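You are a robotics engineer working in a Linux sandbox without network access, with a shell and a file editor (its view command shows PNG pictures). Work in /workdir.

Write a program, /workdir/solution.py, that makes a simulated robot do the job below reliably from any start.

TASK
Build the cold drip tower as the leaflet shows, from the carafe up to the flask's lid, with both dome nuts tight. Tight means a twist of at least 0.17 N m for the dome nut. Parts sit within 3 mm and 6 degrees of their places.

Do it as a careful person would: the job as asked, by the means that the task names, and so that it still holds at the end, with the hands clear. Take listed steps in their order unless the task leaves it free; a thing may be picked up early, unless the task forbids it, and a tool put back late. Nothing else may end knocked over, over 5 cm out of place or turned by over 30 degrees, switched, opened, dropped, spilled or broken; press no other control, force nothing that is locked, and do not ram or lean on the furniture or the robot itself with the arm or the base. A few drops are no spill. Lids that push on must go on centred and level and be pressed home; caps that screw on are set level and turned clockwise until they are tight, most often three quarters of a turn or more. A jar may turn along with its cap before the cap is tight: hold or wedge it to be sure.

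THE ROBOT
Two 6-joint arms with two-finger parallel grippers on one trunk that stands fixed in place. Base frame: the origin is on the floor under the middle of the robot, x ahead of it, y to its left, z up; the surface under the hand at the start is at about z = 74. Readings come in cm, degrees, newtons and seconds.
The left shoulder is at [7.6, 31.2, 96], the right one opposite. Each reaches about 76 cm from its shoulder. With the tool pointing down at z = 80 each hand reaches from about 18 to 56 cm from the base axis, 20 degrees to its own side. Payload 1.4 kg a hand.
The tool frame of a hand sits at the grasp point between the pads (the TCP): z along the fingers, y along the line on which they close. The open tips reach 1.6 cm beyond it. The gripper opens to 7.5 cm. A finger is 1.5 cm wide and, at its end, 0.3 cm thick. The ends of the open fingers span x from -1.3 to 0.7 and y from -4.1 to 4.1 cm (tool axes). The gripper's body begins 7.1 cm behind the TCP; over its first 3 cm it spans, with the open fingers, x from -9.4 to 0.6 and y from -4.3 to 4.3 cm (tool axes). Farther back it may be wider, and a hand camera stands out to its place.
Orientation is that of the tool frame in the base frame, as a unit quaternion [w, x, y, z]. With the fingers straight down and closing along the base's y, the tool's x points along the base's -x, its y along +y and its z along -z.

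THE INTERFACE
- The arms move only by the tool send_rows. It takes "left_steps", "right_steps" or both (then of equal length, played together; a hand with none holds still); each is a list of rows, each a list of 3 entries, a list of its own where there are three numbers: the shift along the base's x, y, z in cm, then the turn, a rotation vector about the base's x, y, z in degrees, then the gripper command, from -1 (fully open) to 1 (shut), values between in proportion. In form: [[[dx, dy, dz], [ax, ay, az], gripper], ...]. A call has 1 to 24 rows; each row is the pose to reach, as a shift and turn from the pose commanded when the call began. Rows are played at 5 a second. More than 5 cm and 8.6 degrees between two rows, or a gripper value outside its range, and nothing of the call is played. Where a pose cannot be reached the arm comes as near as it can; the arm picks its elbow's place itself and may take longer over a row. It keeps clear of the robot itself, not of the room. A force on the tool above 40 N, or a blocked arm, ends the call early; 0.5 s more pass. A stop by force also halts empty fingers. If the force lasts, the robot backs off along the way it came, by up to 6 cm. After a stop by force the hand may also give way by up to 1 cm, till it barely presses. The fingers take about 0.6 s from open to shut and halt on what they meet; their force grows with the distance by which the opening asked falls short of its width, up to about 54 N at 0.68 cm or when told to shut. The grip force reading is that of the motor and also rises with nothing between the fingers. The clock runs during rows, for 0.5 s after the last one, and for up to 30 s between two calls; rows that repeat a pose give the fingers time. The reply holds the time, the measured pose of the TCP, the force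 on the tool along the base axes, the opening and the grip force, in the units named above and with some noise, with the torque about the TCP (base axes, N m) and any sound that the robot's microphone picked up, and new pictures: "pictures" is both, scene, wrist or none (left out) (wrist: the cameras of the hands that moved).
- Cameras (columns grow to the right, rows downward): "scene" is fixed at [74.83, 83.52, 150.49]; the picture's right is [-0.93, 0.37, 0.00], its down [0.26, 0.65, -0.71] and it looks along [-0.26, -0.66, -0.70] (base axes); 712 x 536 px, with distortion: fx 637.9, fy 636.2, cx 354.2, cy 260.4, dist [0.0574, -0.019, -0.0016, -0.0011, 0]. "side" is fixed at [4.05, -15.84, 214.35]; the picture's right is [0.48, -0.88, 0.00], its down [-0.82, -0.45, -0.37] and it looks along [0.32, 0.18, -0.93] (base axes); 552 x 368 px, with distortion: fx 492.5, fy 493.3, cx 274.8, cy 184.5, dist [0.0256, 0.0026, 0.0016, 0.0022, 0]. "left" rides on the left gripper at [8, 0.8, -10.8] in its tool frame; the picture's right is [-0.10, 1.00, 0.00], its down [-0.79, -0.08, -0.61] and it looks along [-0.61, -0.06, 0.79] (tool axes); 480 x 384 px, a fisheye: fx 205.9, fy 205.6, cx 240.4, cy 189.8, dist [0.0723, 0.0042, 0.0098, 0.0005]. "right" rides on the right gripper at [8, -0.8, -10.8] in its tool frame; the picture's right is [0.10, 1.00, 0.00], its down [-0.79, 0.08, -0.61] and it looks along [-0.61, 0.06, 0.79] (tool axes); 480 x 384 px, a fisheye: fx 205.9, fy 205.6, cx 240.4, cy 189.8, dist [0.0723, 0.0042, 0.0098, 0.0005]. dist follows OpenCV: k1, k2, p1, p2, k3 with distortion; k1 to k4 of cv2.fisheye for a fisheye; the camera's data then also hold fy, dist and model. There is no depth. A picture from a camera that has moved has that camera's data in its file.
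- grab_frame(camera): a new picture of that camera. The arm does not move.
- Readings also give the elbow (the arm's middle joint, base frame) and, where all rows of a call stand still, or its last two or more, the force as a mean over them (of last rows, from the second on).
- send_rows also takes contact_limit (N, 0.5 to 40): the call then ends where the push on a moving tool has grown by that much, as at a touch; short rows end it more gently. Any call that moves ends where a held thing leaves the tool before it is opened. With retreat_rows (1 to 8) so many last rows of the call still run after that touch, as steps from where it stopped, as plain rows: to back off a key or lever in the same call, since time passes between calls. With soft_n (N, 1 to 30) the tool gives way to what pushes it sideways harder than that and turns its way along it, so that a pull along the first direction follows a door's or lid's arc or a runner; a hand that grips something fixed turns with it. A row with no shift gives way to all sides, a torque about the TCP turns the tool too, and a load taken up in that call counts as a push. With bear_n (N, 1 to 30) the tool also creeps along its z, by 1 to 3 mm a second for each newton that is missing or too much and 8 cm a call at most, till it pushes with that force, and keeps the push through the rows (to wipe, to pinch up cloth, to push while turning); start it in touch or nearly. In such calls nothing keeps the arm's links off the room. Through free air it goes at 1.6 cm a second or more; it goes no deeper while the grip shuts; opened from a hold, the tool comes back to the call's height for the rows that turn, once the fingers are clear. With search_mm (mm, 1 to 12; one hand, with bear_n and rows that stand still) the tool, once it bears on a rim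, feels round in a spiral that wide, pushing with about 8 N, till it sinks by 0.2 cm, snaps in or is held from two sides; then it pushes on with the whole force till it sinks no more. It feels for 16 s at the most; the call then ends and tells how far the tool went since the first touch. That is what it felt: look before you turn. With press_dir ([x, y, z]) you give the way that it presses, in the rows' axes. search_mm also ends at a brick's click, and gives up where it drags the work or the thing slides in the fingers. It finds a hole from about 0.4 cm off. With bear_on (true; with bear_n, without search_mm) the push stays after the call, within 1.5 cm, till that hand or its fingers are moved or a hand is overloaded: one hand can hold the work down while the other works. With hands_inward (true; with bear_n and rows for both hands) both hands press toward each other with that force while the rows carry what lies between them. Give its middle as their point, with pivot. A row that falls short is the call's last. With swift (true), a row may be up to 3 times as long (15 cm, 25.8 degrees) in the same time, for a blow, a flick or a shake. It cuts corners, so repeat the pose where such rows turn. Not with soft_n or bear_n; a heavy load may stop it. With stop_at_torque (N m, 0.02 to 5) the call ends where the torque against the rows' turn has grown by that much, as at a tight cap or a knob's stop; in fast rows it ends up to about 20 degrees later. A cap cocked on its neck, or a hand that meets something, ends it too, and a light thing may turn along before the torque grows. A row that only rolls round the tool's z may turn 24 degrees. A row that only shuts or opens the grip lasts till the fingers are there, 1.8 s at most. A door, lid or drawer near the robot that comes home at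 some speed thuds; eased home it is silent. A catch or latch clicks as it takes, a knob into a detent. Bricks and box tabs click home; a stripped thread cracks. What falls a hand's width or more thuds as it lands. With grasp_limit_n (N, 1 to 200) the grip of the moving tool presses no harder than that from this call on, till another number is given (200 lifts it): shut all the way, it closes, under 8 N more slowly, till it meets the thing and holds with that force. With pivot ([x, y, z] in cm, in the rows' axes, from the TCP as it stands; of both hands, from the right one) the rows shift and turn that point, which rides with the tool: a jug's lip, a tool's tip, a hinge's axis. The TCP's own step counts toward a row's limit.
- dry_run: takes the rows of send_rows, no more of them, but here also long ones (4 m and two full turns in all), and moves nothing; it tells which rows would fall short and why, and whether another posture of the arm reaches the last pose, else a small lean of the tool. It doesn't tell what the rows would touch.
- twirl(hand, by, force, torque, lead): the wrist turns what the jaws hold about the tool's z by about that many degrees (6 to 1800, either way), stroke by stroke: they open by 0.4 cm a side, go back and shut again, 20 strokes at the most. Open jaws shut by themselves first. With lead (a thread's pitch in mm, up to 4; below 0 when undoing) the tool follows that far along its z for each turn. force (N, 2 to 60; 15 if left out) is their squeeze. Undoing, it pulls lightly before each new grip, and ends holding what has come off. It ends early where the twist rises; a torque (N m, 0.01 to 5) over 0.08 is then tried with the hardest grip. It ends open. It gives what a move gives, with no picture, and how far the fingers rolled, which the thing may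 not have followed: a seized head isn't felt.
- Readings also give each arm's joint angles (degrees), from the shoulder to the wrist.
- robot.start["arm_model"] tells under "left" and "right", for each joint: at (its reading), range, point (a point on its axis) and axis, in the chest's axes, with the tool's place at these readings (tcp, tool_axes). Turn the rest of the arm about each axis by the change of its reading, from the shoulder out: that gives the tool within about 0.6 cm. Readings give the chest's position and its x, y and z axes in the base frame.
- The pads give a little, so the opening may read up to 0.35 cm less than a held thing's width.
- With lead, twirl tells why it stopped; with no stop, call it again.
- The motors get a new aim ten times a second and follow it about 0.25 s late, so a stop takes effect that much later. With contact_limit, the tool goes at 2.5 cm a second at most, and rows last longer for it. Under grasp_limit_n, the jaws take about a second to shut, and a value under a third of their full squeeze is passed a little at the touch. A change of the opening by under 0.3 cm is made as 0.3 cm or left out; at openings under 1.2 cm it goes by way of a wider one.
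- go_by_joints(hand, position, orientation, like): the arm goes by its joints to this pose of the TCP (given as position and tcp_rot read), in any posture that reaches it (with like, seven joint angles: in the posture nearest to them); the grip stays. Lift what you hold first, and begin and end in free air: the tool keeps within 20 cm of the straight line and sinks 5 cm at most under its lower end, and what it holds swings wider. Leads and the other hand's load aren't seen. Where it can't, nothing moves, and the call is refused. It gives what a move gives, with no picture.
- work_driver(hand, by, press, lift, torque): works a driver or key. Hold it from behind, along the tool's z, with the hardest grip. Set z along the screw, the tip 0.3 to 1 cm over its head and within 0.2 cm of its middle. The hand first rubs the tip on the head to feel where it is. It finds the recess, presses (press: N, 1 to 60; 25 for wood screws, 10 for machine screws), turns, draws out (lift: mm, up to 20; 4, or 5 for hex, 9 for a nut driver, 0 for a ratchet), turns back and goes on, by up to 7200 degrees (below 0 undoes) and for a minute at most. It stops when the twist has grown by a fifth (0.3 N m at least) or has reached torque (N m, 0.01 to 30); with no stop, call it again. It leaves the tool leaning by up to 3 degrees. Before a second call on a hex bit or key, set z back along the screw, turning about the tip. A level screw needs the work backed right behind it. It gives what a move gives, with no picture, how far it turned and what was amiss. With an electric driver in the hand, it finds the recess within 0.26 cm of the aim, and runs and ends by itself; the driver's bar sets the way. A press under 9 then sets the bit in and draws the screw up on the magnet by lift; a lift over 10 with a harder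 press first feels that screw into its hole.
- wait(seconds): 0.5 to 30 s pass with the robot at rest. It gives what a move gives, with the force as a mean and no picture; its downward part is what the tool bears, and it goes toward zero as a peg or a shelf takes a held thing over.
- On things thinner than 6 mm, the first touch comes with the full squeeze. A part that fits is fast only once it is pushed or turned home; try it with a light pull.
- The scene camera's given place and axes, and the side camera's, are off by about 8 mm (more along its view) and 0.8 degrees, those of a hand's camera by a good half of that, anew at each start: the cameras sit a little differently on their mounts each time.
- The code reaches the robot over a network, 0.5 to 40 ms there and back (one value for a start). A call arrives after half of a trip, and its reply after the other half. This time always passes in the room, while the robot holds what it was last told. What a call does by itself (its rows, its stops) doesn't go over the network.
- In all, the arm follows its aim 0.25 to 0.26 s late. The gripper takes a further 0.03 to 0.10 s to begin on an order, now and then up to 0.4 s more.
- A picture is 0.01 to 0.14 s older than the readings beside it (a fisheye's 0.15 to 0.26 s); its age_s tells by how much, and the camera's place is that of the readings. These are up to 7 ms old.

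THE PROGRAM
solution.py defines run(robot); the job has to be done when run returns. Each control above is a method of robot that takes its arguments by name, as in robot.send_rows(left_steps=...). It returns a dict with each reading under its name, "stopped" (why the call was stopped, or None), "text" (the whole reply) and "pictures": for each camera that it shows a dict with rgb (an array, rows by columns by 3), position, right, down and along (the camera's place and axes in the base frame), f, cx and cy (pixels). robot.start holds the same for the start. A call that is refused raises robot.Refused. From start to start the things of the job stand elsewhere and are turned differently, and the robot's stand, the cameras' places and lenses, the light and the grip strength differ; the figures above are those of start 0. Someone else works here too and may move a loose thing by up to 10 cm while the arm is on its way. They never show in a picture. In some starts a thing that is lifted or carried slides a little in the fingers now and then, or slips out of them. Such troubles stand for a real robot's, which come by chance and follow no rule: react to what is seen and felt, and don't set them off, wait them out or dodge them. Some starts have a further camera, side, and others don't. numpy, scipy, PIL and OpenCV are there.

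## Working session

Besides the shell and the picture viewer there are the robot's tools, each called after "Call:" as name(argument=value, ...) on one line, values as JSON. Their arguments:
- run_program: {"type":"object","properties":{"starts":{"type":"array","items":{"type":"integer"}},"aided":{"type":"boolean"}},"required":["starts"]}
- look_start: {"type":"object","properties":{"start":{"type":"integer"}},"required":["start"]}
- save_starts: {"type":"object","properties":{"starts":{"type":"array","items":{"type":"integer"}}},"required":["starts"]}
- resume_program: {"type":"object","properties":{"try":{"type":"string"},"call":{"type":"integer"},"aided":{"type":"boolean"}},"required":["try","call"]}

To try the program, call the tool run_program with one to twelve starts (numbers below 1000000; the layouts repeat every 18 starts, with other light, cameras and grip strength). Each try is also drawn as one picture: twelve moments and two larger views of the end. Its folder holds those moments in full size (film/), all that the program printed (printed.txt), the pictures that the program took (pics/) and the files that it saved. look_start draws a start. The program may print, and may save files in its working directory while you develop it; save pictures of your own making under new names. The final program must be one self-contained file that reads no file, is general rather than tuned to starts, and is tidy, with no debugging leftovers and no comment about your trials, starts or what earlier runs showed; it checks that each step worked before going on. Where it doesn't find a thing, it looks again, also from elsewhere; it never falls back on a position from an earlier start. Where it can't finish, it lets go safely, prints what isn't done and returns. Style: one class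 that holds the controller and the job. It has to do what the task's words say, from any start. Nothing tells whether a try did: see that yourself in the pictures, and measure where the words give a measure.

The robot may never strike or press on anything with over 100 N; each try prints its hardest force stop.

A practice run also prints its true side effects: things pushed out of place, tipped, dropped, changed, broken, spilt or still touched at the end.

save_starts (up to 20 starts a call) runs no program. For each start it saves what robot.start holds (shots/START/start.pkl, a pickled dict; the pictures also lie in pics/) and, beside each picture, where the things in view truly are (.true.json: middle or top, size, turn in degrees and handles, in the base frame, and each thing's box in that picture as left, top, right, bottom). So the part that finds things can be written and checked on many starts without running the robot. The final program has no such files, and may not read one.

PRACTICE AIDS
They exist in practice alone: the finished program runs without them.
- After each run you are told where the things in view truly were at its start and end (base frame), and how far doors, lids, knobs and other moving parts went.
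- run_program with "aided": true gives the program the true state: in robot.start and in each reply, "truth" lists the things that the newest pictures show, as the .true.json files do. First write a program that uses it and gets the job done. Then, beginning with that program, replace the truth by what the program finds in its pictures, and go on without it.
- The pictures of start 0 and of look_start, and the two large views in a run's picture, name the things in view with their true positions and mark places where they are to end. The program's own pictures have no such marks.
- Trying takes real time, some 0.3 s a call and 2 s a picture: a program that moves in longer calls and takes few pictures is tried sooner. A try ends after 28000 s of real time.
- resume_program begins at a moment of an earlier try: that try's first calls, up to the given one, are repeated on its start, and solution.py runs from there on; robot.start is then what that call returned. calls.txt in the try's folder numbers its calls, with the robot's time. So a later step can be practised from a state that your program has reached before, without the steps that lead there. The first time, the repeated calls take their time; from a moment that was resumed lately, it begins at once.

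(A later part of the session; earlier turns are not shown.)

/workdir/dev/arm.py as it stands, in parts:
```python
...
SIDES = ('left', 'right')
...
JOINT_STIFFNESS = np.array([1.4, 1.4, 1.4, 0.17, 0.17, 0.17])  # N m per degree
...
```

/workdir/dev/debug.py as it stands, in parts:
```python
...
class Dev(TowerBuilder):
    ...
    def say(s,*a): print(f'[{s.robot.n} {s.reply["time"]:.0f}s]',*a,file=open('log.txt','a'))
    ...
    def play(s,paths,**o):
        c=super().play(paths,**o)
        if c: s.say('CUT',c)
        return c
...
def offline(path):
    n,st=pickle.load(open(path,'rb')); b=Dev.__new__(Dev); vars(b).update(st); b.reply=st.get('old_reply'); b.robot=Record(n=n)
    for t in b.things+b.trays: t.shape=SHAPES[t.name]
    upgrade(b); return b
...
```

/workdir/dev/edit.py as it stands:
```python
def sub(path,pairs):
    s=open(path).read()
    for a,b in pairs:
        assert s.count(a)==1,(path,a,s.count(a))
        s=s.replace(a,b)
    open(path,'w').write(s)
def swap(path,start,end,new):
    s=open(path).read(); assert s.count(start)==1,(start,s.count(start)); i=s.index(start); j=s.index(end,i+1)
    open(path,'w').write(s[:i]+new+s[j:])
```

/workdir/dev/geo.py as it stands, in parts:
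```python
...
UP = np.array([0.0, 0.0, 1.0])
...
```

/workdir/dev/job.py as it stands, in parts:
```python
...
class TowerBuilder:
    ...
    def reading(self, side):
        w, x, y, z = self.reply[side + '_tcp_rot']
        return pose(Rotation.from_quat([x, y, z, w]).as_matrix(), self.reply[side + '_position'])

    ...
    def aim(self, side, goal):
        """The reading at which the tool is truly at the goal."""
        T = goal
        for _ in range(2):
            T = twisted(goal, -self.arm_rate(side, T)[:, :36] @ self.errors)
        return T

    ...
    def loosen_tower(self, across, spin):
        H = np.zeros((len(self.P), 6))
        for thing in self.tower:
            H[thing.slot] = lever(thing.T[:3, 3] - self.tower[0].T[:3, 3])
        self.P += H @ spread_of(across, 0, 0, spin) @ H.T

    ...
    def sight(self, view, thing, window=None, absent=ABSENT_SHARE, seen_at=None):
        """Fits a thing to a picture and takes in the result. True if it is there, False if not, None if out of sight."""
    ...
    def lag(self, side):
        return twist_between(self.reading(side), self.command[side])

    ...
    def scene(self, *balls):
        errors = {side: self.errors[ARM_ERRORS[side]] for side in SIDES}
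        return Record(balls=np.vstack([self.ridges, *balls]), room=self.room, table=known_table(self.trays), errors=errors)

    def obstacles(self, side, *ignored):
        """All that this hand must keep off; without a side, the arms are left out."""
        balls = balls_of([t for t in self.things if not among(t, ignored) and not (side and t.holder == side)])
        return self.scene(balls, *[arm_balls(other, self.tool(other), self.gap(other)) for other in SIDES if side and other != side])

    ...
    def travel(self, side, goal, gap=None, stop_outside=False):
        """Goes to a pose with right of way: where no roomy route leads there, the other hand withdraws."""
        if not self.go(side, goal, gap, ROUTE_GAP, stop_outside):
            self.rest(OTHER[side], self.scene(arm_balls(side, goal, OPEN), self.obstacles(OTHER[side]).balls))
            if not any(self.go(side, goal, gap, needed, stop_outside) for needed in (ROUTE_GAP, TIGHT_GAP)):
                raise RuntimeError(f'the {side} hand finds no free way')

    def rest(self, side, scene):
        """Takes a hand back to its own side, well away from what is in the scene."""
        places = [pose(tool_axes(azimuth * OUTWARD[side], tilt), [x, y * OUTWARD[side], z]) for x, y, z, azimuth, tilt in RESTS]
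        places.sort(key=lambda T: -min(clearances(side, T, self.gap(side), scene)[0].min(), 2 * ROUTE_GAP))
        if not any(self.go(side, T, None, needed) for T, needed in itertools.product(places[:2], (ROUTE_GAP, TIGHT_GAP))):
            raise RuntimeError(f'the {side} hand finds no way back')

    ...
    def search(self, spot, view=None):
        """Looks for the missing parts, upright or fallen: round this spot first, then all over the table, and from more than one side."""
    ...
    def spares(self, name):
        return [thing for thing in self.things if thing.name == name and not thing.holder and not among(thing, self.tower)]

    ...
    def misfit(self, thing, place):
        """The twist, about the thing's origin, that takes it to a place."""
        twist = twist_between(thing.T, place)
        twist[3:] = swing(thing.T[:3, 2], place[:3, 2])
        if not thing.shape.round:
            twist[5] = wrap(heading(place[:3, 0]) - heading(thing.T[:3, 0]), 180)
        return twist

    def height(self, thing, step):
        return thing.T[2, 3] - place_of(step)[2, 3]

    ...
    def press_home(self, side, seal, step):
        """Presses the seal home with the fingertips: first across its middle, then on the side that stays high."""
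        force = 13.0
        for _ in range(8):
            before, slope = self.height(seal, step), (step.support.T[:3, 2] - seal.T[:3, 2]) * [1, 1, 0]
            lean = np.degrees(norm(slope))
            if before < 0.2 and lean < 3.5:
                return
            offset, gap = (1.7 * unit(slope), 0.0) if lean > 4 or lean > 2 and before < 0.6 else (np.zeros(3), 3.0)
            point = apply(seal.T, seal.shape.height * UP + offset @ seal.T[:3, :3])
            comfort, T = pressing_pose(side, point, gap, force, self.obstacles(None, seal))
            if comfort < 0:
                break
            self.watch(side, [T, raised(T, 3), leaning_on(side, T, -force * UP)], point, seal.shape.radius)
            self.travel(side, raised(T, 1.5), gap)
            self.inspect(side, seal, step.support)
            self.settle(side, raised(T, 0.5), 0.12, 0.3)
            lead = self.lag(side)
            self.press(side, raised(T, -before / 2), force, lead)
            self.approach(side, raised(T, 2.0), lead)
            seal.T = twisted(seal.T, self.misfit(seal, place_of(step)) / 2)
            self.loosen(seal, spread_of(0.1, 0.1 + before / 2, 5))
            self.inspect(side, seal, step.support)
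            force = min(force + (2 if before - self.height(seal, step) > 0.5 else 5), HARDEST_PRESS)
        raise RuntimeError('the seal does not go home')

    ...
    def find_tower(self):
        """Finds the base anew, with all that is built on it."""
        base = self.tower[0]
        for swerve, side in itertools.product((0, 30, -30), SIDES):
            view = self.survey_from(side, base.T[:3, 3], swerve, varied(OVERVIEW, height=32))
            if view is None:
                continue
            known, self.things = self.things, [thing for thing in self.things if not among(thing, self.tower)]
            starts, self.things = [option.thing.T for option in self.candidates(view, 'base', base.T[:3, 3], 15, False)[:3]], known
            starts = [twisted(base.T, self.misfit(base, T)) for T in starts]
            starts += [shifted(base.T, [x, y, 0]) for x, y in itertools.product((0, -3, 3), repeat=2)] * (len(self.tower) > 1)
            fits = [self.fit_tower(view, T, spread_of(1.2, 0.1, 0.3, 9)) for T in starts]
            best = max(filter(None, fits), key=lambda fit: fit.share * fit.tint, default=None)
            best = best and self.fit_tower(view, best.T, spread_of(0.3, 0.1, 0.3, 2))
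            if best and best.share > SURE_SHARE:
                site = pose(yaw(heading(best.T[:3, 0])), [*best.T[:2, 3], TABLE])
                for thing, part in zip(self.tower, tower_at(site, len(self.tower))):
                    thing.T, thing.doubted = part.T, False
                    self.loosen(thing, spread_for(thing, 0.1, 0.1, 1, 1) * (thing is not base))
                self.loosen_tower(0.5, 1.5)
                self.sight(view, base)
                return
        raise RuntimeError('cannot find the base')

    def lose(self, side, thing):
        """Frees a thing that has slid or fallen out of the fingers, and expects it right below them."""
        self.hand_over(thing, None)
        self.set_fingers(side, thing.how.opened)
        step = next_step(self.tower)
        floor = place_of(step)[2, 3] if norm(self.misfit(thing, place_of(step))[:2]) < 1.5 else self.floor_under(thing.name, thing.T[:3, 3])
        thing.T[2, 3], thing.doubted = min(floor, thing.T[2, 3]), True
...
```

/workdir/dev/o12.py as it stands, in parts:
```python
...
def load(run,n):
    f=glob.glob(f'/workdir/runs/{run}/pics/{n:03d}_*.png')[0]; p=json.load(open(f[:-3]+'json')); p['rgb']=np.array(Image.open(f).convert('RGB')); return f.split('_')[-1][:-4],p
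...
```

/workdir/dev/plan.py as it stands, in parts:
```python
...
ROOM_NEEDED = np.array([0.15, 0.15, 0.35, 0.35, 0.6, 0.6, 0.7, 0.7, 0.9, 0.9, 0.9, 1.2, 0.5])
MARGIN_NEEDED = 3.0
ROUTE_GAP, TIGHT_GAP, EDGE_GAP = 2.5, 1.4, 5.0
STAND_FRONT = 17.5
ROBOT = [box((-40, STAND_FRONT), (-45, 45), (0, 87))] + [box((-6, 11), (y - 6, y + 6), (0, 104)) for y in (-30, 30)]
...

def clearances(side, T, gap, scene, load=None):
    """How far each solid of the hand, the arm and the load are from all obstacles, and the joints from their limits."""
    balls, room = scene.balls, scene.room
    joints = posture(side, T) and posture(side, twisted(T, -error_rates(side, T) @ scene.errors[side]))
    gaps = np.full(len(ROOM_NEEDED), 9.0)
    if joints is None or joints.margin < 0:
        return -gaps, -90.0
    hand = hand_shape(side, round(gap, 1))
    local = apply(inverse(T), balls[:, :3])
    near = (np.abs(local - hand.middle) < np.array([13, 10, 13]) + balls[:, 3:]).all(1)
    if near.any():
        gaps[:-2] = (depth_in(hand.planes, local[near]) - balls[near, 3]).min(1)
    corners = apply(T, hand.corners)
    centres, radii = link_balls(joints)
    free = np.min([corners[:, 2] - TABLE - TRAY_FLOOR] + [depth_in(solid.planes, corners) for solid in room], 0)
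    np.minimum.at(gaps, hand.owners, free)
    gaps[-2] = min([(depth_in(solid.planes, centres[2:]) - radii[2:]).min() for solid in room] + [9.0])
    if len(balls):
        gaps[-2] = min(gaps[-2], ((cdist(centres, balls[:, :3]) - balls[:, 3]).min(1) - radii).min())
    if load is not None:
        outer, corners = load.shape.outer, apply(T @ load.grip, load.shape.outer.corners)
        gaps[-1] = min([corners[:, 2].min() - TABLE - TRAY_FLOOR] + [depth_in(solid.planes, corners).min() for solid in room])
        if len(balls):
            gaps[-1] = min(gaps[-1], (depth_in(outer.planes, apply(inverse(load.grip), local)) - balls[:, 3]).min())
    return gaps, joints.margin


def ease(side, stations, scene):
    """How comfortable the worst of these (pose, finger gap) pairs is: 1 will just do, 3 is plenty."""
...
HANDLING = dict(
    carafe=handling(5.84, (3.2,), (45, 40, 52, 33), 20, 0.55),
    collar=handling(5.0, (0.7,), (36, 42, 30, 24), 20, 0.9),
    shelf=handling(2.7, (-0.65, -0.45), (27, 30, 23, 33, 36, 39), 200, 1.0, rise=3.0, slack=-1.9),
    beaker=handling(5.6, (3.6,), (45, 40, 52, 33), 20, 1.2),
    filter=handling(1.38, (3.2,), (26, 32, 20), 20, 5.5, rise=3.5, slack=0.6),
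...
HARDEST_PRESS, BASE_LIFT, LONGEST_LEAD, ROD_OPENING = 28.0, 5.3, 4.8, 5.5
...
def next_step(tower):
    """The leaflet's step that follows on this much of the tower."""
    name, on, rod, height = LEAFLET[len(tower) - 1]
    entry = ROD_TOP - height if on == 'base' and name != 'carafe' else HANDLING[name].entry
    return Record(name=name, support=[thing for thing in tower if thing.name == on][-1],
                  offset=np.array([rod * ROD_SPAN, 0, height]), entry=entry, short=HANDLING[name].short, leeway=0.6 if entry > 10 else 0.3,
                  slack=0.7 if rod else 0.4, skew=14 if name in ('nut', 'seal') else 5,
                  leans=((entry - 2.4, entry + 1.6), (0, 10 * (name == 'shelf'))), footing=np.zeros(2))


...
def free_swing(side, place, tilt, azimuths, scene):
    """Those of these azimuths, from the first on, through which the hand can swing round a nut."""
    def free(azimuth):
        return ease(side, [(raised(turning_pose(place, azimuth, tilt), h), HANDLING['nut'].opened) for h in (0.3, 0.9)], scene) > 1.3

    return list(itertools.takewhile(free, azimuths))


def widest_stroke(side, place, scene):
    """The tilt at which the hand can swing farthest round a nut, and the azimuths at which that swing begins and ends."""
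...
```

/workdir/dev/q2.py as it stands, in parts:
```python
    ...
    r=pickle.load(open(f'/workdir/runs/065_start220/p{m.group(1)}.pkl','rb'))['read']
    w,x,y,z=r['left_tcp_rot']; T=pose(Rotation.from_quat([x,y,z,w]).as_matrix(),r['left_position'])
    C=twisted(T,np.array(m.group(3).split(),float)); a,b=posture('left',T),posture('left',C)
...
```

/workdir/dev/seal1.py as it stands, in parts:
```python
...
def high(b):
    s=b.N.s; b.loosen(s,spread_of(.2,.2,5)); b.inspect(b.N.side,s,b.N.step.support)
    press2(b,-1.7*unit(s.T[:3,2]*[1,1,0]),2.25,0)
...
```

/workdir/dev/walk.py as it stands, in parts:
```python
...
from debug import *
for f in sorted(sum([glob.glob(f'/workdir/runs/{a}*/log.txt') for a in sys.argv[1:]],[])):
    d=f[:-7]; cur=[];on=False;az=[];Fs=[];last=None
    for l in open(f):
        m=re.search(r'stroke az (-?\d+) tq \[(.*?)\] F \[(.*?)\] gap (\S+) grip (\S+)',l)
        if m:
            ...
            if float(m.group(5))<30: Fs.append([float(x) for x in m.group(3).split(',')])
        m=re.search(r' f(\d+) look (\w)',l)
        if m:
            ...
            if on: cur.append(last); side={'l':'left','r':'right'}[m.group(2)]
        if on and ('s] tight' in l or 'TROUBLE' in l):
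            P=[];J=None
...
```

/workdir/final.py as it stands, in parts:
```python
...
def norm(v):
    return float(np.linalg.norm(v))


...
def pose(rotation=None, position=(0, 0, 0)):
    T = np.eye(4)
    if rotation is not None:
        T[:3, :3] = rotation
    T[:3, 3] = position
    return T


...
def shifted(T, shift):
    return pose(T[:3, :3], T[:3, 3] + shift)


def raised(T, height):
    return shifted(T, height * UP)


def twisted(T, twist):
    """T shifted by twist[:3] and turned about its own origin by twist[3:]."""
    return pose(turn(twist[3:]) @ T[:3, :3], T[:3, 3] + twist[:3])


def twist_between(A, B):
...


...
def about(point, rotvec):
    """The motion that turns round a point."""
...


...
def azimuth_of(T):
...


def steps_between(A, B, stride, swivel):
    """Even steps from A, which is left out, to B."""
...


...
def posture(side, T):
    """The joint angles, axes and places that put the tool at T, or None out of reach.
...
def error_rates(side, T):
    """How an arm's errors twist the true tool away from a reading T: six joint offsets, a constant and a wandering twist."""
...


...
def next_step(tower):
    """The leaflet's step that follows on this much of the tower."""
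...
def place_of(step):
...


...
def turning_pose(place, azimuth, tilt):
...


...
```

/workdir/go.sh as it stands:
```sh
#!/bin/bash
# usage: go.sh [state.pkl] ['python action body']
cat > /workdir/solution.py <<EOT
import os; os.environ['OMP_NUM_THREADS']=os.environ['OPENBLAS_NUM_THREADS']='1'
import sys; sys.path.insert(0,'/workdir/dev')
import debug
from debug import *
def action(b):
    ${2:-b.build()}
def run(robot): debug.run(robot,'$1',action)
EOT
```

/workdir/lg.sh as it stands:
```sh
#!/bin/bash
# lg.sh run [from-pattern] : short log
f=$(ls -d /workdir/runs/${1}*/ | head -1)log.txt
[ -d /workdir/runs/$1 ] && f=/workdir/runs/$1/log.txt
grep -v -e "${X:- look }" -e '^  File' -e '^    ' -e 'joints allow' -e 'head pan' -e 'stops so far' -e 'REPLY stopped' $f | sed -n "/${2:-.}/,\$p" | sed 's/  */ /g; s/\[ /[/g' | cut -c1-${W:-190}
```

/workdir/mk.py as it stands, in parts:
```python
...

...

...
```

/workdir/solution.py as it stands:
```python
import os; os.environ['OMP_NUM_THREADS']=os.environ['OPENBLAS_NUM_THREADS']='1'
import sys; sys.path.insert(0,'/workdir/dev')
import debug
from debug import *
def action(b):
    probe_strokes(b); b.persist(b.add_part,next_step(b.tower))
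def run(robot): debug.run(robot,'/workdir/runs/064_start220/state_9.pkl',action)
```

```bash
cd /workdir/dev; cat > q3.py <<'E'
from plan import *
A=np.load('selfc.npy'); np.set_printoptions(suppress=True,precision=0,linewidth=170)
for L in(1,0):
  for lo,hi in((0,40),(40,50),(50,65),(65,115),(115,130),(130,140),(140,180)):
    B=A[(A[:,0]==L)&(A[:,6]>=lo)&(A[:,6]<hi)]
    if len(B): B=B[np.argsort(-B[:,5])]; print('left' if L else 'right',lo,hi,len(B),B[:3,4:8].round().tolist())
print(JOINT_STIFFNESS)
E
python3 q3.py; cat > q4.py <<'E'
import sys,re,glob
from debug import *
for f in sorted(sum([glob.glob(f'/workdir/runs/{a}*/log.txt') for a in ('05','063','064')],[])):
    d=f[:-7]; on=False; S=[]
    for l in open(f):
        m=re.search(r'stroke az (-?\d+) tq \[(.*?)\] F \[(.*?)\] gap (\S+) grip (\S+)',l)
        if m: on=True; S.append((int(m.group(1)),norm(np.array(m.group(3).split(','),float)[:2]),float(m.group(5))))
        m=re.search(r' f(\d+) look (\w)',l)
        if m: last=int(m.group(1))
        if on and ('s] tight' in l or 'TROUBLE' in l):
            on=False; soft=[s for s in S if s[2]<30]; S=[]
            try: r=pickle.load(open(f'{d}f{last:03d}.pkl','rb'))
            except Exception: continue
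            if len(soft)<3: continue
            side=r['cam']; T=r['tools'][side]; rd=r['read']; w,x,y,z=rd[side+'_tcp_rot']; R=pose(Rotation.from_quat([x,y,z,w]).as_matrix(),rd[side+'_position'])
            E=about(T[:3,3],(np.median([s[0] for s in soft])-azimuth_of(T))*UP)@T
            p0,p1,pr=posture(side,T),posture(side,E),posture(side,R)
            if p0 and p1 and pr:
                j=p1.angles+pr.angles-p0.angles
                if j[3]>70: print(d.split('/')[3].replace('start',''),side[0],'end',j[2:].round(),'off4 %.1f'%(p0.angles-pr.angles)[3],'F %.1f'%np.median([s[1] for s in soft]))
E
python3 q4.py | sort -k2,2 -k5,5n | awk '{$1=$1};1' | tail -70
```

```text
left 0 40 316 [[59.0, 81.0, 37.0, -70.0], [59.0, 81.0, 37.0, -70.0], [59.0, 81.0, 37.0, -70.0]]
left 40 50 604 [[85.0, 82.0, 41.0, -65.0], [85.0, 82.0, 41.0, -65.0], [85.0, 82.0, 41.0, -65.0]]
left 50 65 177 [[90.0, 80.0, 55.0, -106.0], [74.0, 79.0, 58.0, -45.0], [74.0, 79.0, 58.0, -45.0]]
left 65 115 2949 [[95.0, 86.0, 88.0, -7.0], [76.0, 82.0, 80.0, -30.0], [89.0, 82.0, 100.0, 47.0]]
left 115 130 583 [[44.0, 85.0, 120.0, 71.0], [44.0, 85.0, 120.0, 71.0], [45.0, 84.0, 120.0, 71.0]]
left 130 140 641 [[40.0, 86.0, 134.0, 71.0], [40.0, 85.0, 132.0, 68.0], [38.0, 84.0, 131.0, 67.0]]
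left 140 180 24 [[51.0, 83.0, 140.0, 76.0], [52.0, 83.0, 140.0, 77.0], [52.0, 82.0, 140.0, 76.0]]
right 0 40 563 [[36.0, 86.0, 38.0, -71.0], [62.0, 83.0, 36.0, -81.0], [62.0, 83.0, 36.0, -81.0]]
right 40 50 528 [[38.0, 86.0, 47.0, -73.0], [60.0, 84.0, 45.0, -77.0], [59.0, 84.0, 45.0, -77.0]]
right 50 65 668 [[40.0, 85.0, 56.0, -68.0], [59.0, 84.0, 52.0, -79.0], [46.0, 83.0, 54.0, -70.0]]
right 65 115 3177 [[92.0, 86.0, 93.0, 17.0], [92.0, 86.0, 93.0, 17.0], [50.0, 82.0, 98.0, 21.0]]
right 115 130 67 [[40.0, 86.0, 128.0, 101.0], [43.0, 84.0, 127.0, 101.0], [40.0, 83.0, 127.0, 101.0]]
right 130 140 16 [[54.0, 84.0, 131.0, 59.0], [42.0, 76.0, 139.0, 68.0], [43.0, 76.0, 139.0, 68.0]]
right 140 180 129 [[94.0, 78.0, 143.0, 110.0], [94.0, 78.0, 143.0, 110.0], [94.0, 78.0, 144.0, 110.0]]
[1. 1. 1. 0. 0. 0.]
050_35 l end [ 56. 78. -52. 81.] off4 2.4 F 4.3
055_59 l end [ 56. 76. -46. 68.] off4 2.6 F 4.2
064_221 l end [ 56. 76. -45. 66.] off4 2.2 F 3.3
051_45 l end [ 57. 75. -41. 67.] off4 3.0 F 4.2
051_53 l end [ 57. 78. -53. 81.] off4 2.1 F 4.2
055_79 l end [ 59. 79. -43. 73.] off4 4.7 F 3.6
059_133 l end [ 59. 78. -43. 74.] off4 5.5 F 3.5
059_125 l end [ 60. 76. -52. 82.] off4 3.6 F 2.2
064_223 l end [ 60. 77. -44. 74.] off4 5.0 F 2.8
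059_123 l end [ 65. 77. -42. 77.] off4 3.1 F 2.5
063_206 l end [ 65. 82. -33. 75.] off4 0.5 F 4.6
064_224 l end [ 65. 81. -33. 76.] off4 1.4 F 3.3
055_69 l end [ 66. 76. -42. 75.] off4 2.8 F 3.1
050_31 l end [ 67. 80. -43. 77.] off4 -1.0 F 3.3
059_134 l end [ 67. 80. -34. 77.] off4 2.0 F 3.8
051_44 l end [ 68. 80. -33. 76.] off4 1.8 F 4.5
055_67 l end [ 68. 80. -43. 78.] off4 -0.2 F 3.8
059_121 l end [ 69. 78. -42. 77.] off4 0.6 F 2.2
051_39 l end [ 70. 80. -44. 78.] off4 -0.3 F 3.2
055_64 l end [ 77. 77. -37. 76.] off4 2.8 F 2.6
064_226 l end [ 77. 77. -38. 76.] off4 2.6 F 2.9
063_208 l end [ 78. 75. -37. 76.] off4 2.6 F 2.0
059_126 l end [ 79. 78. -44. 76.] off4 -1.2 F 3.7
055_68 l end [101. 80. -36. 81.] off4 -0.1 F 2.1
064_216 l end [ 80. 78. -44. 76.] off4 -1.1 F 4.0
055_54 l end [ 81. 80. -36. 74.] off4 -1.7 F 3.6
051_42 l end [ 82. 74. -36. 70.] off4 -0.5 F 2.7
064_225 l end [ 82. 77. -34. 74.] off4 1.7 F 2.1
063_204 l end [ 83. 77. -45. 81.] off4 -0.4 F 2.6
064_222 l end [ 85. 76. -45. 80.] off4 -0.1 F 2.6
055_59 l end [ 87. 76. -40. 75.] off4 1.7 F 2.5
063_203 l end [ 87. 76. -39. 75.] off4 2.4 F 2.4
055_67 r end [ 46. 74. -51. 70.] off4 6.2 F 4.6
051_47 r end [ 52. 78. -41. 66.] off4 2.8 F 4.1
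059_123 r end [ 53. 74. -48. 66.] off4 -1.3 F 3.1
064_227 r end [ 53. 77. -41. 66.] off4 2.6 F 3.6
064_222 r end [ 54. 81. -42. 74.] off4 -1.1 F 3.3
055_69 r end [ 55. 72. -49. 68.] off4 -1.0 F 4.6
059_133 r end [ 56. 75. -51. 74.] off4 -0.6 F 3.7
055_54 r end [ 57. 84. -40. 77.] off4 -1.0 F 4.4
059_126 r end [ 59. 81. -47. 77.] off4 -1.2 F 3.5
064_223 r end [ 59. 73. -51. 73.] off4 -1.1 F 3.2
051_42 r end [ 60. 73. -49. 73.] off4 -1.1 F 4.2
055_79 r end [ 60. 72. -51. 72.] off4 -1.1 F 4.5
064_216 r end [ 60. 80. -48. 78.] off4 -1.1 F 4.0
063_204 r end [ 61. 72. -49. 74.] off4 -0.8 F 2.9
064_221 r end [ 61. 78. -43. 80.] off4 5.5 F 3.0
050_35 r end [ 62. 82. -41. 80.] off4 0.2 F 4.2
064_219 r end [ 63. 73. -43. 72.] off4 4.1 F 3.3
064_224 r end [ 64. 79. -48. 81.] off4 -0.3 F 3.8
059_125 r end [ 65. 79. -41. 81.] off4 1.4 F 3.2
059_129 r end [ 65. 75. -52. 83.] off4 5.0 F 3.9
059_134 r end [ 65. 79. -48. 81.] off4 -0.4 F 3.7
063_206 r end [ 65. 79. -48. 80.] off4 -0.3 F 4.6
063_208 r end [ 65. 78. -41. 83.] off4 3.9 F 3.5
064_226 r end [ 65. 78. -41. 83.] off4 4.0 F 4.0
051_45 r end [ 66. 77. -44. 81.] off4 3.7 F 3.2
055_56 r end [ 66. 80. -32. 74.] off4 2.8 F 2.8
055_64 r end [ 66. 77. -41. 83.] off4 5.0 F 3.9
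059_131 r end [ 66. 73. -51. 82.] off4 5.2 F 2.6
063_201 r end [ 66. 75. -52. 81.] off4 3.0 F 3.6
051_53 r end [ 67. 78. -49. 82.] off4 0.1 F 3.1
059_127 r end [ 67. 76. -51. 81.] off4 0.7 F 2.9
064_218 r end [ 68. 78. -41. 75.] off4 2.1 F 3.0
051_39 r end [ 69. 76. -44. 81.] off4 4.0 F 2.5
051_44 r end [ 69. 76. -49. 81.] off4 0.3 F 3.6
063_200 r end [ 69. 77. -41. 76.] off4 2.7 F 2.2
055_66 r end [ 70. 79. -35. 75.] off4 2.2 F 3.8
063_1010 r end [ 70. 77. -41. 76.] off4 2.2 F 3.0
063_202 r end [ 75. 78. -51. 80.] off4 -2.4 F 2.0
```

```bash
cd /workdir/dev; cat >> debug.py <<'E'
def probe_wrist(b):
    side='left'; place=raised(place_of(next_step(b.tower)),4)
    b.rest('right',b.obstacles('right'))
    b.travel(side,turning_pose(place,-60,44),4.5)
    for az,tilt in((-90,44),(-100,48),(-100,44),(-100,42),(-100,40),(-100,38),(-100,36),(-100,48),(-108,50),(-108,46),(-108,44),(-108,42),(-60,44),(-20,44),(20,44),(33,48),(33,44),(33,42),(33,40),(33,38)):
        A=b.aim(side,shifted(turning_pose(place,az,tilt),[-3,1,0])); p=posture(side,A)
        if not p or p.margin<-1: b.say('skip',az,tilt); continue
        rows=steps_between(b.command[side],A,3,8); tw=twist_between(b.command[side],A).tolist()
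        try: d=b.robot.dry_run(left_steps=[[tw[:3],tw[3:],0]])['text']
        except Exception as e: d=repr(e)
        b.play({side:rows+rows[-1:]*3}); r=b.reply
        b.say('WRIST',az,tilt,'cmd',p.angles[2:].round(1),'read',r['left_joint angles'][3:],'F',r['left_contact_force'],'tq',r['left_torque'],'lag',b.lag(side).round(1),repr(d[:200]))
E
cd ..; ./go.sh /workdir/runs/064_start220/state_9.pkl 'probe_wrist(b)'
```

```text
(no output)
```

Call:
resume_program(try="064_start220", call=418, aided=true)

```text
start 220: the program ran to its end; ended at 569 s after 35 calls; force stops 0; side effects: none; picture: runs/066_start220/film.png
truly, at the start (base frame, cm): drip tower base middle [43.0, 4.6, 87.8], turned 84.0 degrees; small carafe middle [46.5, 45.6, 78.7], turned -89.0 degrees; drip collar middle [37.0, 45.5, 75.5], turned -89.0 degrees; tower shelf middle [54.3, -20.3, 75.9], turned 100.0 degrees; tower shelf middle [41.3, -23.1, 76.2], turned -89.0 degrees; spacer tube middle [33.9, -13.3, 79.6], turned -89.0 degrees; spacer tube middle [34.3, -33.3, 79.6], turned -89.0 degrees; grounds beaker middle [46.7, 37.1, 78.0], turned -89.0 degrees; stem filter middle [37.2, 37.0, 76.7], turned -89.0 degrees; spreader dish middle [37.3, 28.5, 75.2], turned -89.0 degrees; drip valve middle [32.6, -23.3, 76.4], turned -89.0 degrees; flask seal middle [27.6, 41.3, 75.5], turned -89.0 degrees; water flask middle [46.8, 28.6, 79.1], turned -89.0 degrees; flask lid middle [27.7, 32.3, 75.9], turned -89.0 degrees; dome nut middle [28.2, -15.9, 75.6], turned 91.0 degrees; dome nut middle [28.6, -30.9, 75.6], turned 91.0 degrees
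truly, at the end (base frame, cm): drip tower base middle [38.3, 2.5, 87.8], turned 17.0 degrees; small carafe middle [38.4, 2.6, 79.9], turned -156.0 degrees; drip collar middle [38.4, 2.5, 84.4], turned -143.0 degrees; tower shelf middle [38.3, 2.6, 99.8], turned -163.0 degrees; tower shelf middle [38.2, 2.6, 88.1], turned 17.0 degrees; spacer tube middle [45.8, 4.9, 93.9], turned -104.0 degrees; spacer tube middle [30.8, 0.2, 93.9], turned 1.0 degrees; grounds beaker middle [38.3, 2.6, 91.1], turned -124.0 degrees; stem filter middle [38.4, 2.6, 91.4], turned -145.0 degrees; spreader dish middle [38.3, 2.6, 94.9], turned 174.0 degrees; drip valve middle [32.6, -23.4, 76.4], turned -89.0 degrees; flask seal middle [27.6, 41.3, 75.5], turned -89.0 degrees; water flask middle [46.8, 28.6, 79.1], turned -89.0 degrees; flask lid middle [27.7, 32.3, 75.9], turned -89.0 degrees; dome nut middle [28.2, -16.0, 75.6], turned 91.0 degrees; dome nut middle [28.5, -31.0, 75.6], turned 91.0 degrees
parts 9 wall 27 cpu 0
```

```bash
cd /workdir; cat runs/066_start220/log.txt | sed 's/  */ /g; s/\[ /[/g' | cut -c1-330
```

```text
[422 546s] WRIST -90 44 cmd [66.1 66. -40. 58.8] read [66.0, 65.8, 50.3, -58.5] F [-0.5, -0.1, 0.3] tq [0.0, -0.01, 0.01] lag [-0. 0. -0.1 0.1 0.3 -0.2] 'every row is in reach'
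[424 547s] WRIST -100 48 cmd [58.3 76.7 -47.3 73.6] read [57.9, 76.7, 42.9, -73.6] F [-0.8, 0.0, -1.6] tq [0.04, -0.02, 0.02] lag [-0. 0.1 -0.2 -0.1 0.5 0.2] 'every row is in reach'
[426 549s] WRIST -100 44 cmd [54.3 79.3 -43.2 72.6] read [54.7, 78.9, 46.4, -73.1] F [-2.3, 1.2, -1.3] tq [-0.05, -0.01, -0.03] lag [-0.1 -0.1 -0.1 0.5 0.4 0.3] 'every row is in reach'
[428 550s] WRIST -100 42 cmd [52.1 80.7 -41.1 72.1] read [52.1, 79.6, 48.7, -72.1] F [-1.8, 0.2, -2.9] tq [-0.06, -0.08, -0.01] lag [-0.4 0.1 -0.2 0.6 1.1 0. ] 'every row is in reach'
[430 551s] WRIST -100 40 cmd [49.9 82.1 -39. 71.5] read [49.8, 79.5, 50.7, -72.0] F [-2.0, 1.4, -1.4] tq [-0.06, -0.14, -0.01] lag [-1. 0.3 -0.5 1.5 2.6 0.2] 'every row is in reach'
[432 553s] WRIST -100 38 cmd [47.4 83.6 -37. 71. ] read [48.5, 79.6, 52.8, -71.0] F [-3.7, 0.5, -2.2] tq [-0.16, -0.22, -0.05] lag [-1.1 0.5 -0.5 1.8 3.3 0.1] 'every row is in reach'
[434 554s] WRIST -100 36 cmd [44.9 85.2 -34.9 70.5] read [44.3, 79.3, 54.9, -70.5] F [-3.0, -0.3, -4.0] tq [-0.2, -0.44, -0.02] lag [-2.2 1. -1. 3. 5.8 -0.1] 'every row is in reach'
[436 556s] WRIST -100 48 cmd [58.4 76.7 -47.3 73.6] read [57.8, 76.9, 43.0, -73.4] F [1.2, -1.2, 0.6] tq [0.03, -0.01, 0.02] lag [-0.1 0.1 0.2 -0.4 -0.3 -0.2] 'every row is in reach'
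[436 556s] skip -108 50
[436 556s] skip -108 46
[436 556s] skip -108 44
[436 556s] skip -108 42
[438 558s] WRIST -60 44 cmd [86.2 41.7 -21.6 23.7] read [85.9, 41.9, 67.7, -24.2] F [1.7, 0.0, 2.1] tq [0.0, 0.05, -0.05] lag [-0.2 -0.1 0.1 -0. -0.2 0.4] 'every row is in reach'
[440 560s] WRIST -20 44 cmd [88.9 38.5 12.6 -13.9] read [89.0, 38.4, 102.4, 13.5] F [-1.8, 1.3, -1.8] tq [-0.01, -0.03, -0.05] lag [-0. -0.1 0. -0.2 0. 0.2] 'every row is in reach'
[442 562s] WRIST 20 44 cmd [65.6 66.7 38.8 -58.3] read [65.2, 66.7, 128.6, 58.0] F [-1.8, 1.3, -1.1] tq [-0.01, -0.02, 0.02] lag [-0. -0. -0.2 0.1 0. 0.1] 'every row is in reach'
[444 564s] WRIST 33 48 cmd [52.8 82.3 46.6 -77.3] read [53.2, 81.7, 136.1, 76.5] F [-1.1, 2.2, -2.7] tq [-0.03, 0.04, -0.03] lag [0. -0. -0.1 0.4 -0.2 0.5] 'every row is in reach'
[446 565s] WRIST 33 44 cmd [49. 84.4 42.5 -75.9] read [48.6, 84.3, 132.6, 75.9] F [0.6, -0.8, 1.9] tq [-0.04, -0.02, 0.0] lag [0. 0.2 -0.2 0.1 0.3 0.1] 'every row is in reach'
[448 567s] WRIST 33 42 cmd [46.9 85.5 40.4 -75.2] read [46.1, 84.3, 130.7, 75.4] F [-1.5, 2.9, -2.8] tq [-0.13, -0.13, 0.03] lag [-0.5 0.6 -0.4 1.2 1.6 -0.1] 'every row is in reach'
[450 568s] WRIST 33 40 cmd [44.8 86.8 38.3 -74.5] read [45.5, 84.0, 128.6, 74.6] F [-2.0, 2.6, -3.2] tq [-0.1, -0.13, 0.02] lag [-0.6 0.7 -0.3 1.6 1.9 0. ] 'every row is in reach'
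[452 569s] WRIST 33 38 cmd [42.4 88.1 36.2 -73.9] read [43.0, 83.7, 126.6, 73.8] F [-1.4, 2.3, -2.0] tq [-0.23, -0.25, 0.04] lag [-1.1 1.1 -0.6 2.7 3.1 0. ] 'every row is in reach'
```

```bash
cd /workdir/dev; python3 - <<'E'
from edit import sub
sub('job.py',[
("""                self.loosen_tower(0.5, 1.5)
                self.sight(view, base)
                return
        raise RuntimeError('cannot find the base')
""","""                self.loosen_tower(0.5, 1.5)
                self.sight(view, base)
                return self.take_along(next_step(self.tower))
        raise RuntimeError('cannot find the base')

    def take_along(self, step):
        \"\"\"Expects a part that was left on its way into the seat to have moved with the tower.\"\"\"
        for thing in filter(aloft, self.spares(step.name)):
            miss = self.misfit(thing, raised(place_of(step), self.height(thing, step)))
            thing.T, thing.doubted = twisted(thing.T, miss * (norm(miss[:2]) < 5)), True
""")])
sub('plan.py',[
("""    \"\"\"Those of these azimuths, from the first on, through which the hand can swing round a nut.\"\"\"
    def free(azimuth):
        return ease(side, [(raised(turning_pose(place, azimuth, tilt), h), HANDLING['nut'].opened) for h in (0.3, 0.9)], scene) > 1.3
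""","""    \"\"\"Those of these azimuths, from the first on, through which the hand can swing round a nut.

    The wrist keeps well short of its stop, which it meets the sooner the farther it is bent beyond its reading.\"\"\"
    def free(azimuth):
        stations = [(raised(turning_pose(place, azimuth, tilt), height), HANDLING['nut'].opened) for height in (0.3, 0.9)]
        return ease(side, stations, scene) > 1.3 and read_posture(side, stations[1][0], scene).angles[3] + scene.errors[side][3] < WRIST_BEND
"""),
("""    joints = posture(side, T) and posture(side, twisted(T, -error_rates(side, T) @ scene.errors[side]))
""","""    joints = read_posture(side, T, scene)
"""),
("""def clearances(side, T, gap, scene, load=None):""","""def read_posture(side, T, scene):
    \"\"\"The posture that the joints read when the tool is truly at T.\"\"\"
    return posture(side, T) and posture(side, twisted(T, -error_rates(side, T) @ scene.errors[side]))


def clearances(side, T, gap, scene, load=None):"""),
("MARGIN_NEEDED = 3.0\n","MARGIN_NEEDED = 3.0\nWRIST_BEND = 82.0\n"),
])
E
cat > q5.py <<'E'
import glob
from debug import *
import plan
for f in sorted(glob.glob('/workdir/runs/06[34]*/state_9.pkl')+glob.glob('/workdir/runs/06[34]*/state_10.pkl')):
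    b=offline(f); place=place_of(next_step(b.tower)); sc=b.obstacles(None); o=[]
    for W in(99,82):
        plan.WRIST_BEND=W
        o.append([(s.tilt,s.span) for s in(widest_stroke(side,place,sc) for side in SIDES)])
    print(f.split('/')[3][4:].replace('start',''),b.errors[[3,21]].round(1),*o)
E
python3 q5.py; grep -n "widest_stroke\|free_swing" plan.py job.py
```

```text
1010 [2.1 1.1] [(36, 140), (44, 140)] [(36, 140), (52, 140)]
1010 [2.3 1.1] [(44, 125), (44, 90)] [(44, 120), (44, 90)]
200 [2.4 1.1] [(36, 140), (44, 140)] [(36, 140), (44, 135)]
200 [2.6 1.1] [(44, 130), (44, 80)] [(44, 125), (44, 80)]
201 [-1.2  1.6] [(44, 80), (52, 140)] [(44, 80), (44, 130)]
201 [-0.8  1.6] [(52, 135), (44, 70)] [(44, 130), (44, 70)]
202 [ 6.6 -1.7] [(36, 140), (44, 140)] [(44, 140), (52, 140)]
202 [ 6.9 -1.7] [(44, 135), (44, 80)] [(44, 125), (44, 80)]
203 [1.1 3.3] [(36, 140), (44, 140)] [(36, 140), (44, 135)]
203 [1.6 3.3] [(44, 130), (44, 85)] [(44, 130), (44, 85)]
204 [-2.7 -1.2] [(36, 125), (52, 130)] [(36, 125), (52, 130)]
204 [-2.4 -1.2] [(52, 140), (52, 35)] [(52, 140), (52, 35)]
206 [3.3 0.2] [(36, 115), (52, 140)] [(36, 105), (52, 135)]
206 [3.4 0.2] [(36, 140), (44, 65)] [(44, 135), (44, 65)]
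208 [1.8 2. ] [(36, 140), (44, 70)] [(52, 140), (44, 70)]
208 [1.8 2.2] [(44, 125), (44, 140)] [(44, 120), (52, 135)]
210 [2.4 1.1] [(36, 140), (36, 140)] [(44, 140), (44, 140)]
210 [2.7 1. ] [(44, 120), (44, 100)] [(44, 120), (44, 100)]
212 [0.2 3.2] [(36, 140), (52, 120)] [(36, 130), (52, 120)]
212 [0.1 3.1] [(44, 135), (52, 110)] [(44, 130), (52, 110)]
214 [1.1 1.1] [(36, 140), (52, 105)] [(36, 140), (52, 105)]
214 [1.3 1.1] [(44, 120), (52, 120)] [(44, 120), (52, 120)]
216 [-2.7  0.2] [(44, 140), (52, 65)] [(44, 140), (52, 65)]
216 [-2.7  0.3] [(44, 120), (52, 135)] [(44, 120), (52, 135)]
217 [-0.  -0.4] [(36, 140), (44, 135)] [(36, 140), (52, 135)]
217 [-0.  -0.4] [(44, 110), (44, 85)] [(44, 110), (44, 85)]
218 [2.1 1.1] [(36, 140), (44, 140)] [(36, 140), (52, 135)]
218 [2.5 1.2] [(44, 130), (44, 80)] [(44, 125), (44, 80)]
219 [-1.   1.6] [(44, 80), (52, 135)] [(44, 80), (52, 130)]
219 [-0.5  1.6] [(52, 135), (44, 59)] [(52, 135), (44, 59)]
220 [ 7.1 -1.6] [(44, 135), (44, 80)] [(44, 125), (44, 80)]
221 [1.1 3.5] [(36, 140), (44, 140)] [(36, 140), (52, 135)]
221 [1.3 3.5] [(44, 130), (44, 80)] [(44, 130), (44, 80)]
222 [-2.6 -1.2] [(36, 120), (44, 130)] [(36, 120), (44, 130)]
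222 [-2.5 -1.2] [(44, 140), (52, 40)] [(44, 140), (52, 40)]
223 [ 2.7 -1.7] [(44, 75), (52, 130)] [(44, 75), (52, 130)]
223 [ 2.9 -1.7] [(44, 140), (52, 55)] [(44, 130), (52, 55)]
224 [3.3 0.4] [(36, 115), (52, 140)] [(36, 110), (52, 135)]
224 [3.4 0.3] [(36, 140), (44, 60)] [(44, 135), (44, 60)]
225 [3.2 2.2] [(36, 140), (44, 140)] [(36, 140), (52, 135)]
225 [3.4 2.2] [(44, 135), (44, 80)] [(44, 125), (44, 80)]
226 [1.9 1.9] [(36, 140), (44, 70)] [(44, 140), (44, 70)]
226 [1.8 2.1] [(44, 130), (44, 140)] [(44, 120), (52, 135)]
227 [4.5 0.6] [(36, 140), (44, 130)] [(44, 135), (52, 130)]
227 [4.3 0.5] [(44, 90), (52, 45)] [(44, 90), (52, 45)]
plan.py:523:def free_swing(side, place, tilt, azimuths, scene):
plan.py:534:def widest_stroke(side, place, scene):
plan.py:538:        ends = [free_swing(side, place, tilt, bearing + np.arange(bias, sign * 71, sign * 5), scene) for sign in (1, -1)]
plan.py:559:    spans = {side: widest_stroke(side, place_of(step), scene).span for side in SIDES}
plan.py:576:            span, side = max((widest_stroke(side, place, scene).span, side) for side in SIDES)
job.py:964:        stroke = widest_stroke(side, place, scene)
job.py:967:        end, twists, idle = min([begin] + free_swing(side, place, tilt, np.arange(begin, stroke.last, -5), scene)), [], []
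job.py:1042:        stroke = widest_stroke(side, place_of(step), self.obstacles(None, nut))
```

```bash
cd /workdir; for s in 217 218 221 226 227; do echo "== $s"; ./lg.sh 064_start$s | grep -B3 -A3 -e TROUBLE | grep -v -e "^--" -e saved | cut -c1-175; done | head -120; cd dev; python3 acc.py 064 | tail -14
```

```text
== 217
[34 68s] pick carafe left az -15 tilt 45 worst 1.1 [52.68 46.22 74.39]
[45 88s] CUT stopped in row 6 (left hand): the held thing left the tool; the commanded pose is now the measured one
[45 88s] TROUBLE RuntimeError('stopped in row 6 (left hand): the held thing left the tool; the commanded pose is now the measured one') drive:1881 < follow:1886 < glide:1890 <
[45 88s] LOST carafe [52.96 46.2 78.74] gap 4.32
[46 89s] FIND AGAIN carafe [52.96 46.2 74.4 ]
== 218
[34 74s] pick carafe left az -13 tilt 45 worst 1.2 [44.16 45. 74.37]
[46 94s] let go
[48 97s] TROUBLE RuntimeError('the carafe is not in the hand as it should be') pick:2081 < pick:2792 < fetch:2188 < add_part:2454 < add_part:2843 < noted:2804
[48 97s] FIND AGAIN carafe [43.08 44.26 74.43]
[51 100s] pick carafe left az -28 tilt 45 worst 1.2 [42.87 44.39 74.43]
[612 842s] let go
[615 845s] pick nut right az 7 tilt 35 worst 1.8 [41.61 -15.75 74.38]
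[626 860s] CUT stopped in row 6 (right hand): the held thing left the tool; the commanded pose is now the measured one
[626 860s] TROUBLE RuntimeError('stopped in row 6 (right hand): the held thing left the tool; the commanded pose is now the measured one') drive:1881 < follow:1886 < glide:189
[626 860s] LOST nut [41.76 -15.6 78.64] gap 0.0
[627 861s] FIND AGAIN nut [41.76 -15.6 74.4 ]
== 221
[776 1098s] pick lid left az 97 tilt 44 worst 1.1 [23.04 39.18 74.5 ]
[780 1108s] TRUTH elsewhere lid [26.6, 44.7, 75.9] tilt 0 yaw -95.0
[780 1108s] TROUBLE RuntimeError('the lid is not where it was') close_on:2049 < pick:2073 < pick:2792 < fetch:2188 < add_part:2454 < add_part:2843 < noted:2804
[780 1108s] FIND AGAIN lid [23.04 39.18 74.5 ]
[783 1114s] f332 find l ['lid'] lid:0.85/0.9/74 lid err[-0.16 0.28 -0.01] lean 3.8/0
== 226
[297 401s] pick spacer right az 26 tilt 52 worst 1.1 [44.54 -13.7 74.42]
[306 415s] CUT stopped in row 6 (right hand): the held thing left the tool; the commanded pose is now the measured one
[306 415s] TROUBLE RuntimeError('stopped in row 6 (right hand): the held thing left the tool; the commanded pose is now the measured one') drive:1881 < follow:1886 < glide:189
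[306 415s] LOST spacer [44.43 -13.88 78.82] gap 0.0
[307 416s] FIND AGAIN spacer [44.43 -13.88 74.4 ]
[321 437s] PASS spacer right [34.61 -3.56 107.74] lean 51
[327 454s] REPLY left hand out of reach, approached as far as the arm can row 7 (row 7: joint 4 at its end (1 is at the shoulder); short by 0.5 cm and 5.0 degrees)
[327 454s] CUT left hand out of reach, approached as far as the arm can
[327 454s] TROUBLE RuntimeError('left hand out of reach, approached as far as the arm can') drive:1881 < follow:1886 < glide:1890 < pass_over:2097 < pass_over:2848 < fetch:219
[327 454s] PASS spacer right [44.83 -15.7 113.5 ] lean 79
[335 474s] TROUBLE RuntimeError('the spacer is not where it was') close_on:2049 < pass_over:2098 < pass_over:2848 < fetch:2192 < add_part:2454 < add_part:2843 < noted:2804
[336 474s] PUT DOWN spacer
[339 484s] let go
[341 486s] TROUBLE RuntimeError('the spacer has to be taken in another way') put_down:2224 < put_down:2823 < fetch:2186 < add_part:2454 < add_part:2843 < noted:2804
[344 494s] TRUTH elsewhere spacer [40.6, -21.5, 75.2] tilt 90 yaw -61.0
[344 494s] f158 find l ['spacer'] spac:0.95/0.8/38 spacer err[0.28 -0. -0.15] lean 91.0/90
== 227
[56 148s] pick carafe left az -18 tilt 45 worst 1.1 [59.06 41.88 74.36]
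[58 156s] TRUTH elsewhere carafe [55.6, 41.0, 78.7] tilt 0 yaw -89.0
[58 156s] TROUBLE RuntimeError('the carafe is not where it was') close_on:2049 < pick:2073 < pick:2792 < fetch:2188 < add_part:2454 < add_part:2843 < noted:2804
[58 156s] FIND AGAIN carafe [59.06 41.86 74.35]
[61 159s] pick carafe left az -11 tilt 49 worst 1.1 [56.73 41.05 74.55]
[855 1334s] miss [-0.02 0. -0.31 1.41 0.53 -0. ] true [0.05 -0.13 -0.05] 0 F [2.5, -1.3, 1.6] lag [-0.04 -0.06 0.22] gap 3.01
[856 1335s] press 28.0 tilt 34 3.01
[861 1345s] miss [-0.05 -0. -0.28 1.56 -0.03 0. ] true [0.05 -0.24 -0.05] 0 F [-2.4, 2.8, -2.5] lag [0. -0.07 -0.05] gap 3.01
[861 1345s] TROUBLE RuntimeError('the seal does not go home') press_home:2364 < add_part:2467 < add_part:2843 < noted:2804
[865 1348s] miss [-0.06 0.01 -0.28 1.44 0.04 -0. ] true [0.05 -0.24 -0.05] 0 F [2.5, -1.0, 1.6] lag [0.02 0.05 0.44] gap 3.01
[866 1350s] press 13.0 tilt 29 3.01
064_start225 cara 0.00/0.00 coll 0.10/0.10 shel 0.14/0.14 beak 0.14/0.00 filt 0.10/0.10 dish 0.00/0.00 shel 0.10/0.10 valv 0.10/0.14 seal 0.00/0.14 flas 0.00/0.14 lid 0.10/0.10
064_start226 cara 0.14/0.14 coll 0.10/0.22 shel 0.00/0.00 beak 0.10/0.10 filt 0.20/0.22 dish 0.10/0.14 shel 0.10/0.10 valv 0.00/0.10 seal 0.00/0.10 flas 0.00/0.10 lid 0.10/0.00
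064_start227 cara 0.00/0.00 coll 0.10/0.10 shel 0.14/0.14 beak 0.00/0.14 filt 0.20/0.32 dish 0.10/0.22 shel 0.10/0.10 valv 0.10/0.00 seal 0.00/0.00 flas 0.10/0.10 lid 0.14/0.22
carafe mean [ 0.03 -0.01  0.03 -0.01 79.9   0.  ] max sup 0.14 base 0.14 z 79.9 79.9 tilt 0.0
collar mean [ 0.06 -0.05  0.09 -0.05 84.4   0.  ] max sup 0.14 base 0.22 z 84.4 84.4 tilt 0.0
shelf1 mean [ 0.    0.01  0.    0.01 88.1   0.  ] max sup 0.14 base 0.14 z 88.1 88.1 tilt 0.0
beaker mean [ 0.05 -0.04  0.05 -0.03 91.1   0.  ] max sup 0.20 base 0.22 z 91.1 91.1 tilt 0.0
filter mean [ 0.03 -0.02  0.08 -0.05 91.4   0.  ] max sup 0.20 base 0.32 z 91.4 91.4 tilt 0.0
dish mean [ 0.04 -0.    0.09 -0.03 94.9   0.  ] max sup 0.14 base 0.32 z 94.9 94.9 tilt 0.0
shelf2 mean [ 0.05  0.03  0.05  0.03 99.8   0.  ] max sup 0.14 base 0.14 z 99.8 99.8 tilt 0.0
valve mean [ -0.03   0.     0.02   0.03 100.2    0.  ] max sup 0.14 base 0.20 z 100.2 100.2 tilt 0.0
seal mean [  0.01   0.     0.03   0.03 101.93   0.27] max sup 0.10 base 0.22 z 101.9 102.0 tilt 1.0
flask mean [  0.    -0.02   0.03   0.01 105.93   0.27] max sup 0.10 base 0.22 z 105.9 106.0 tilt 1.0
lid mean [ -0.02  -0.01   0.01   0.   111.53   0.27] max sup 0.14 base 0.28 z 111.5 111.6 tilt 1.0
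```

```bash
cd /workdir/dev; python3 - <<'E'
from edit import sub
sub('job.py',[
("""        \"\"\"Presses the seal home with the fingertips: first across its middle, then on the side that stays high.\"\"\"
        force = 13.0
""","""        \"\"\"Presses the seal home with the fingertips: first across its middle, then on the side that stays high.\"\"\"
        force, leeway = 13.0, step.leeway / 2
"""),
("            if before < 0.2 and lean < 3.5:","            if before < leeway and lean < 3.5:"),
("""            force = min(force + (2 if before""","""            leeway = step.leeway if force == HARDEST_PRESS else leeway
            force = min(force + (2 if before"""),
])
sub('plan.py',[
("""entry=entry, short=HANDLING[name].short, leeway=0.6 if entry > 10 else 0.3,
                  slack=0.7 if rod else 0.4, skew=14 if name in ('nut', 'seal') else 5,
""","""entry=entry, short=HANDLING[name].short,
                  leeway=0.6 if entry > 10 else 0.4 if name == 'seal' else 0.3,
                  slack=0.7 if rod else 0.4, skew=14 if name in ('nut', 'seal') else 5,
""")])
E
grep -n "HARDEST_PRESS =" *.py | grep -v _0; cd ..; python3 mk.py dev; wc -l solution.py
```

```text
2928 lines
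2928 solution.py
```

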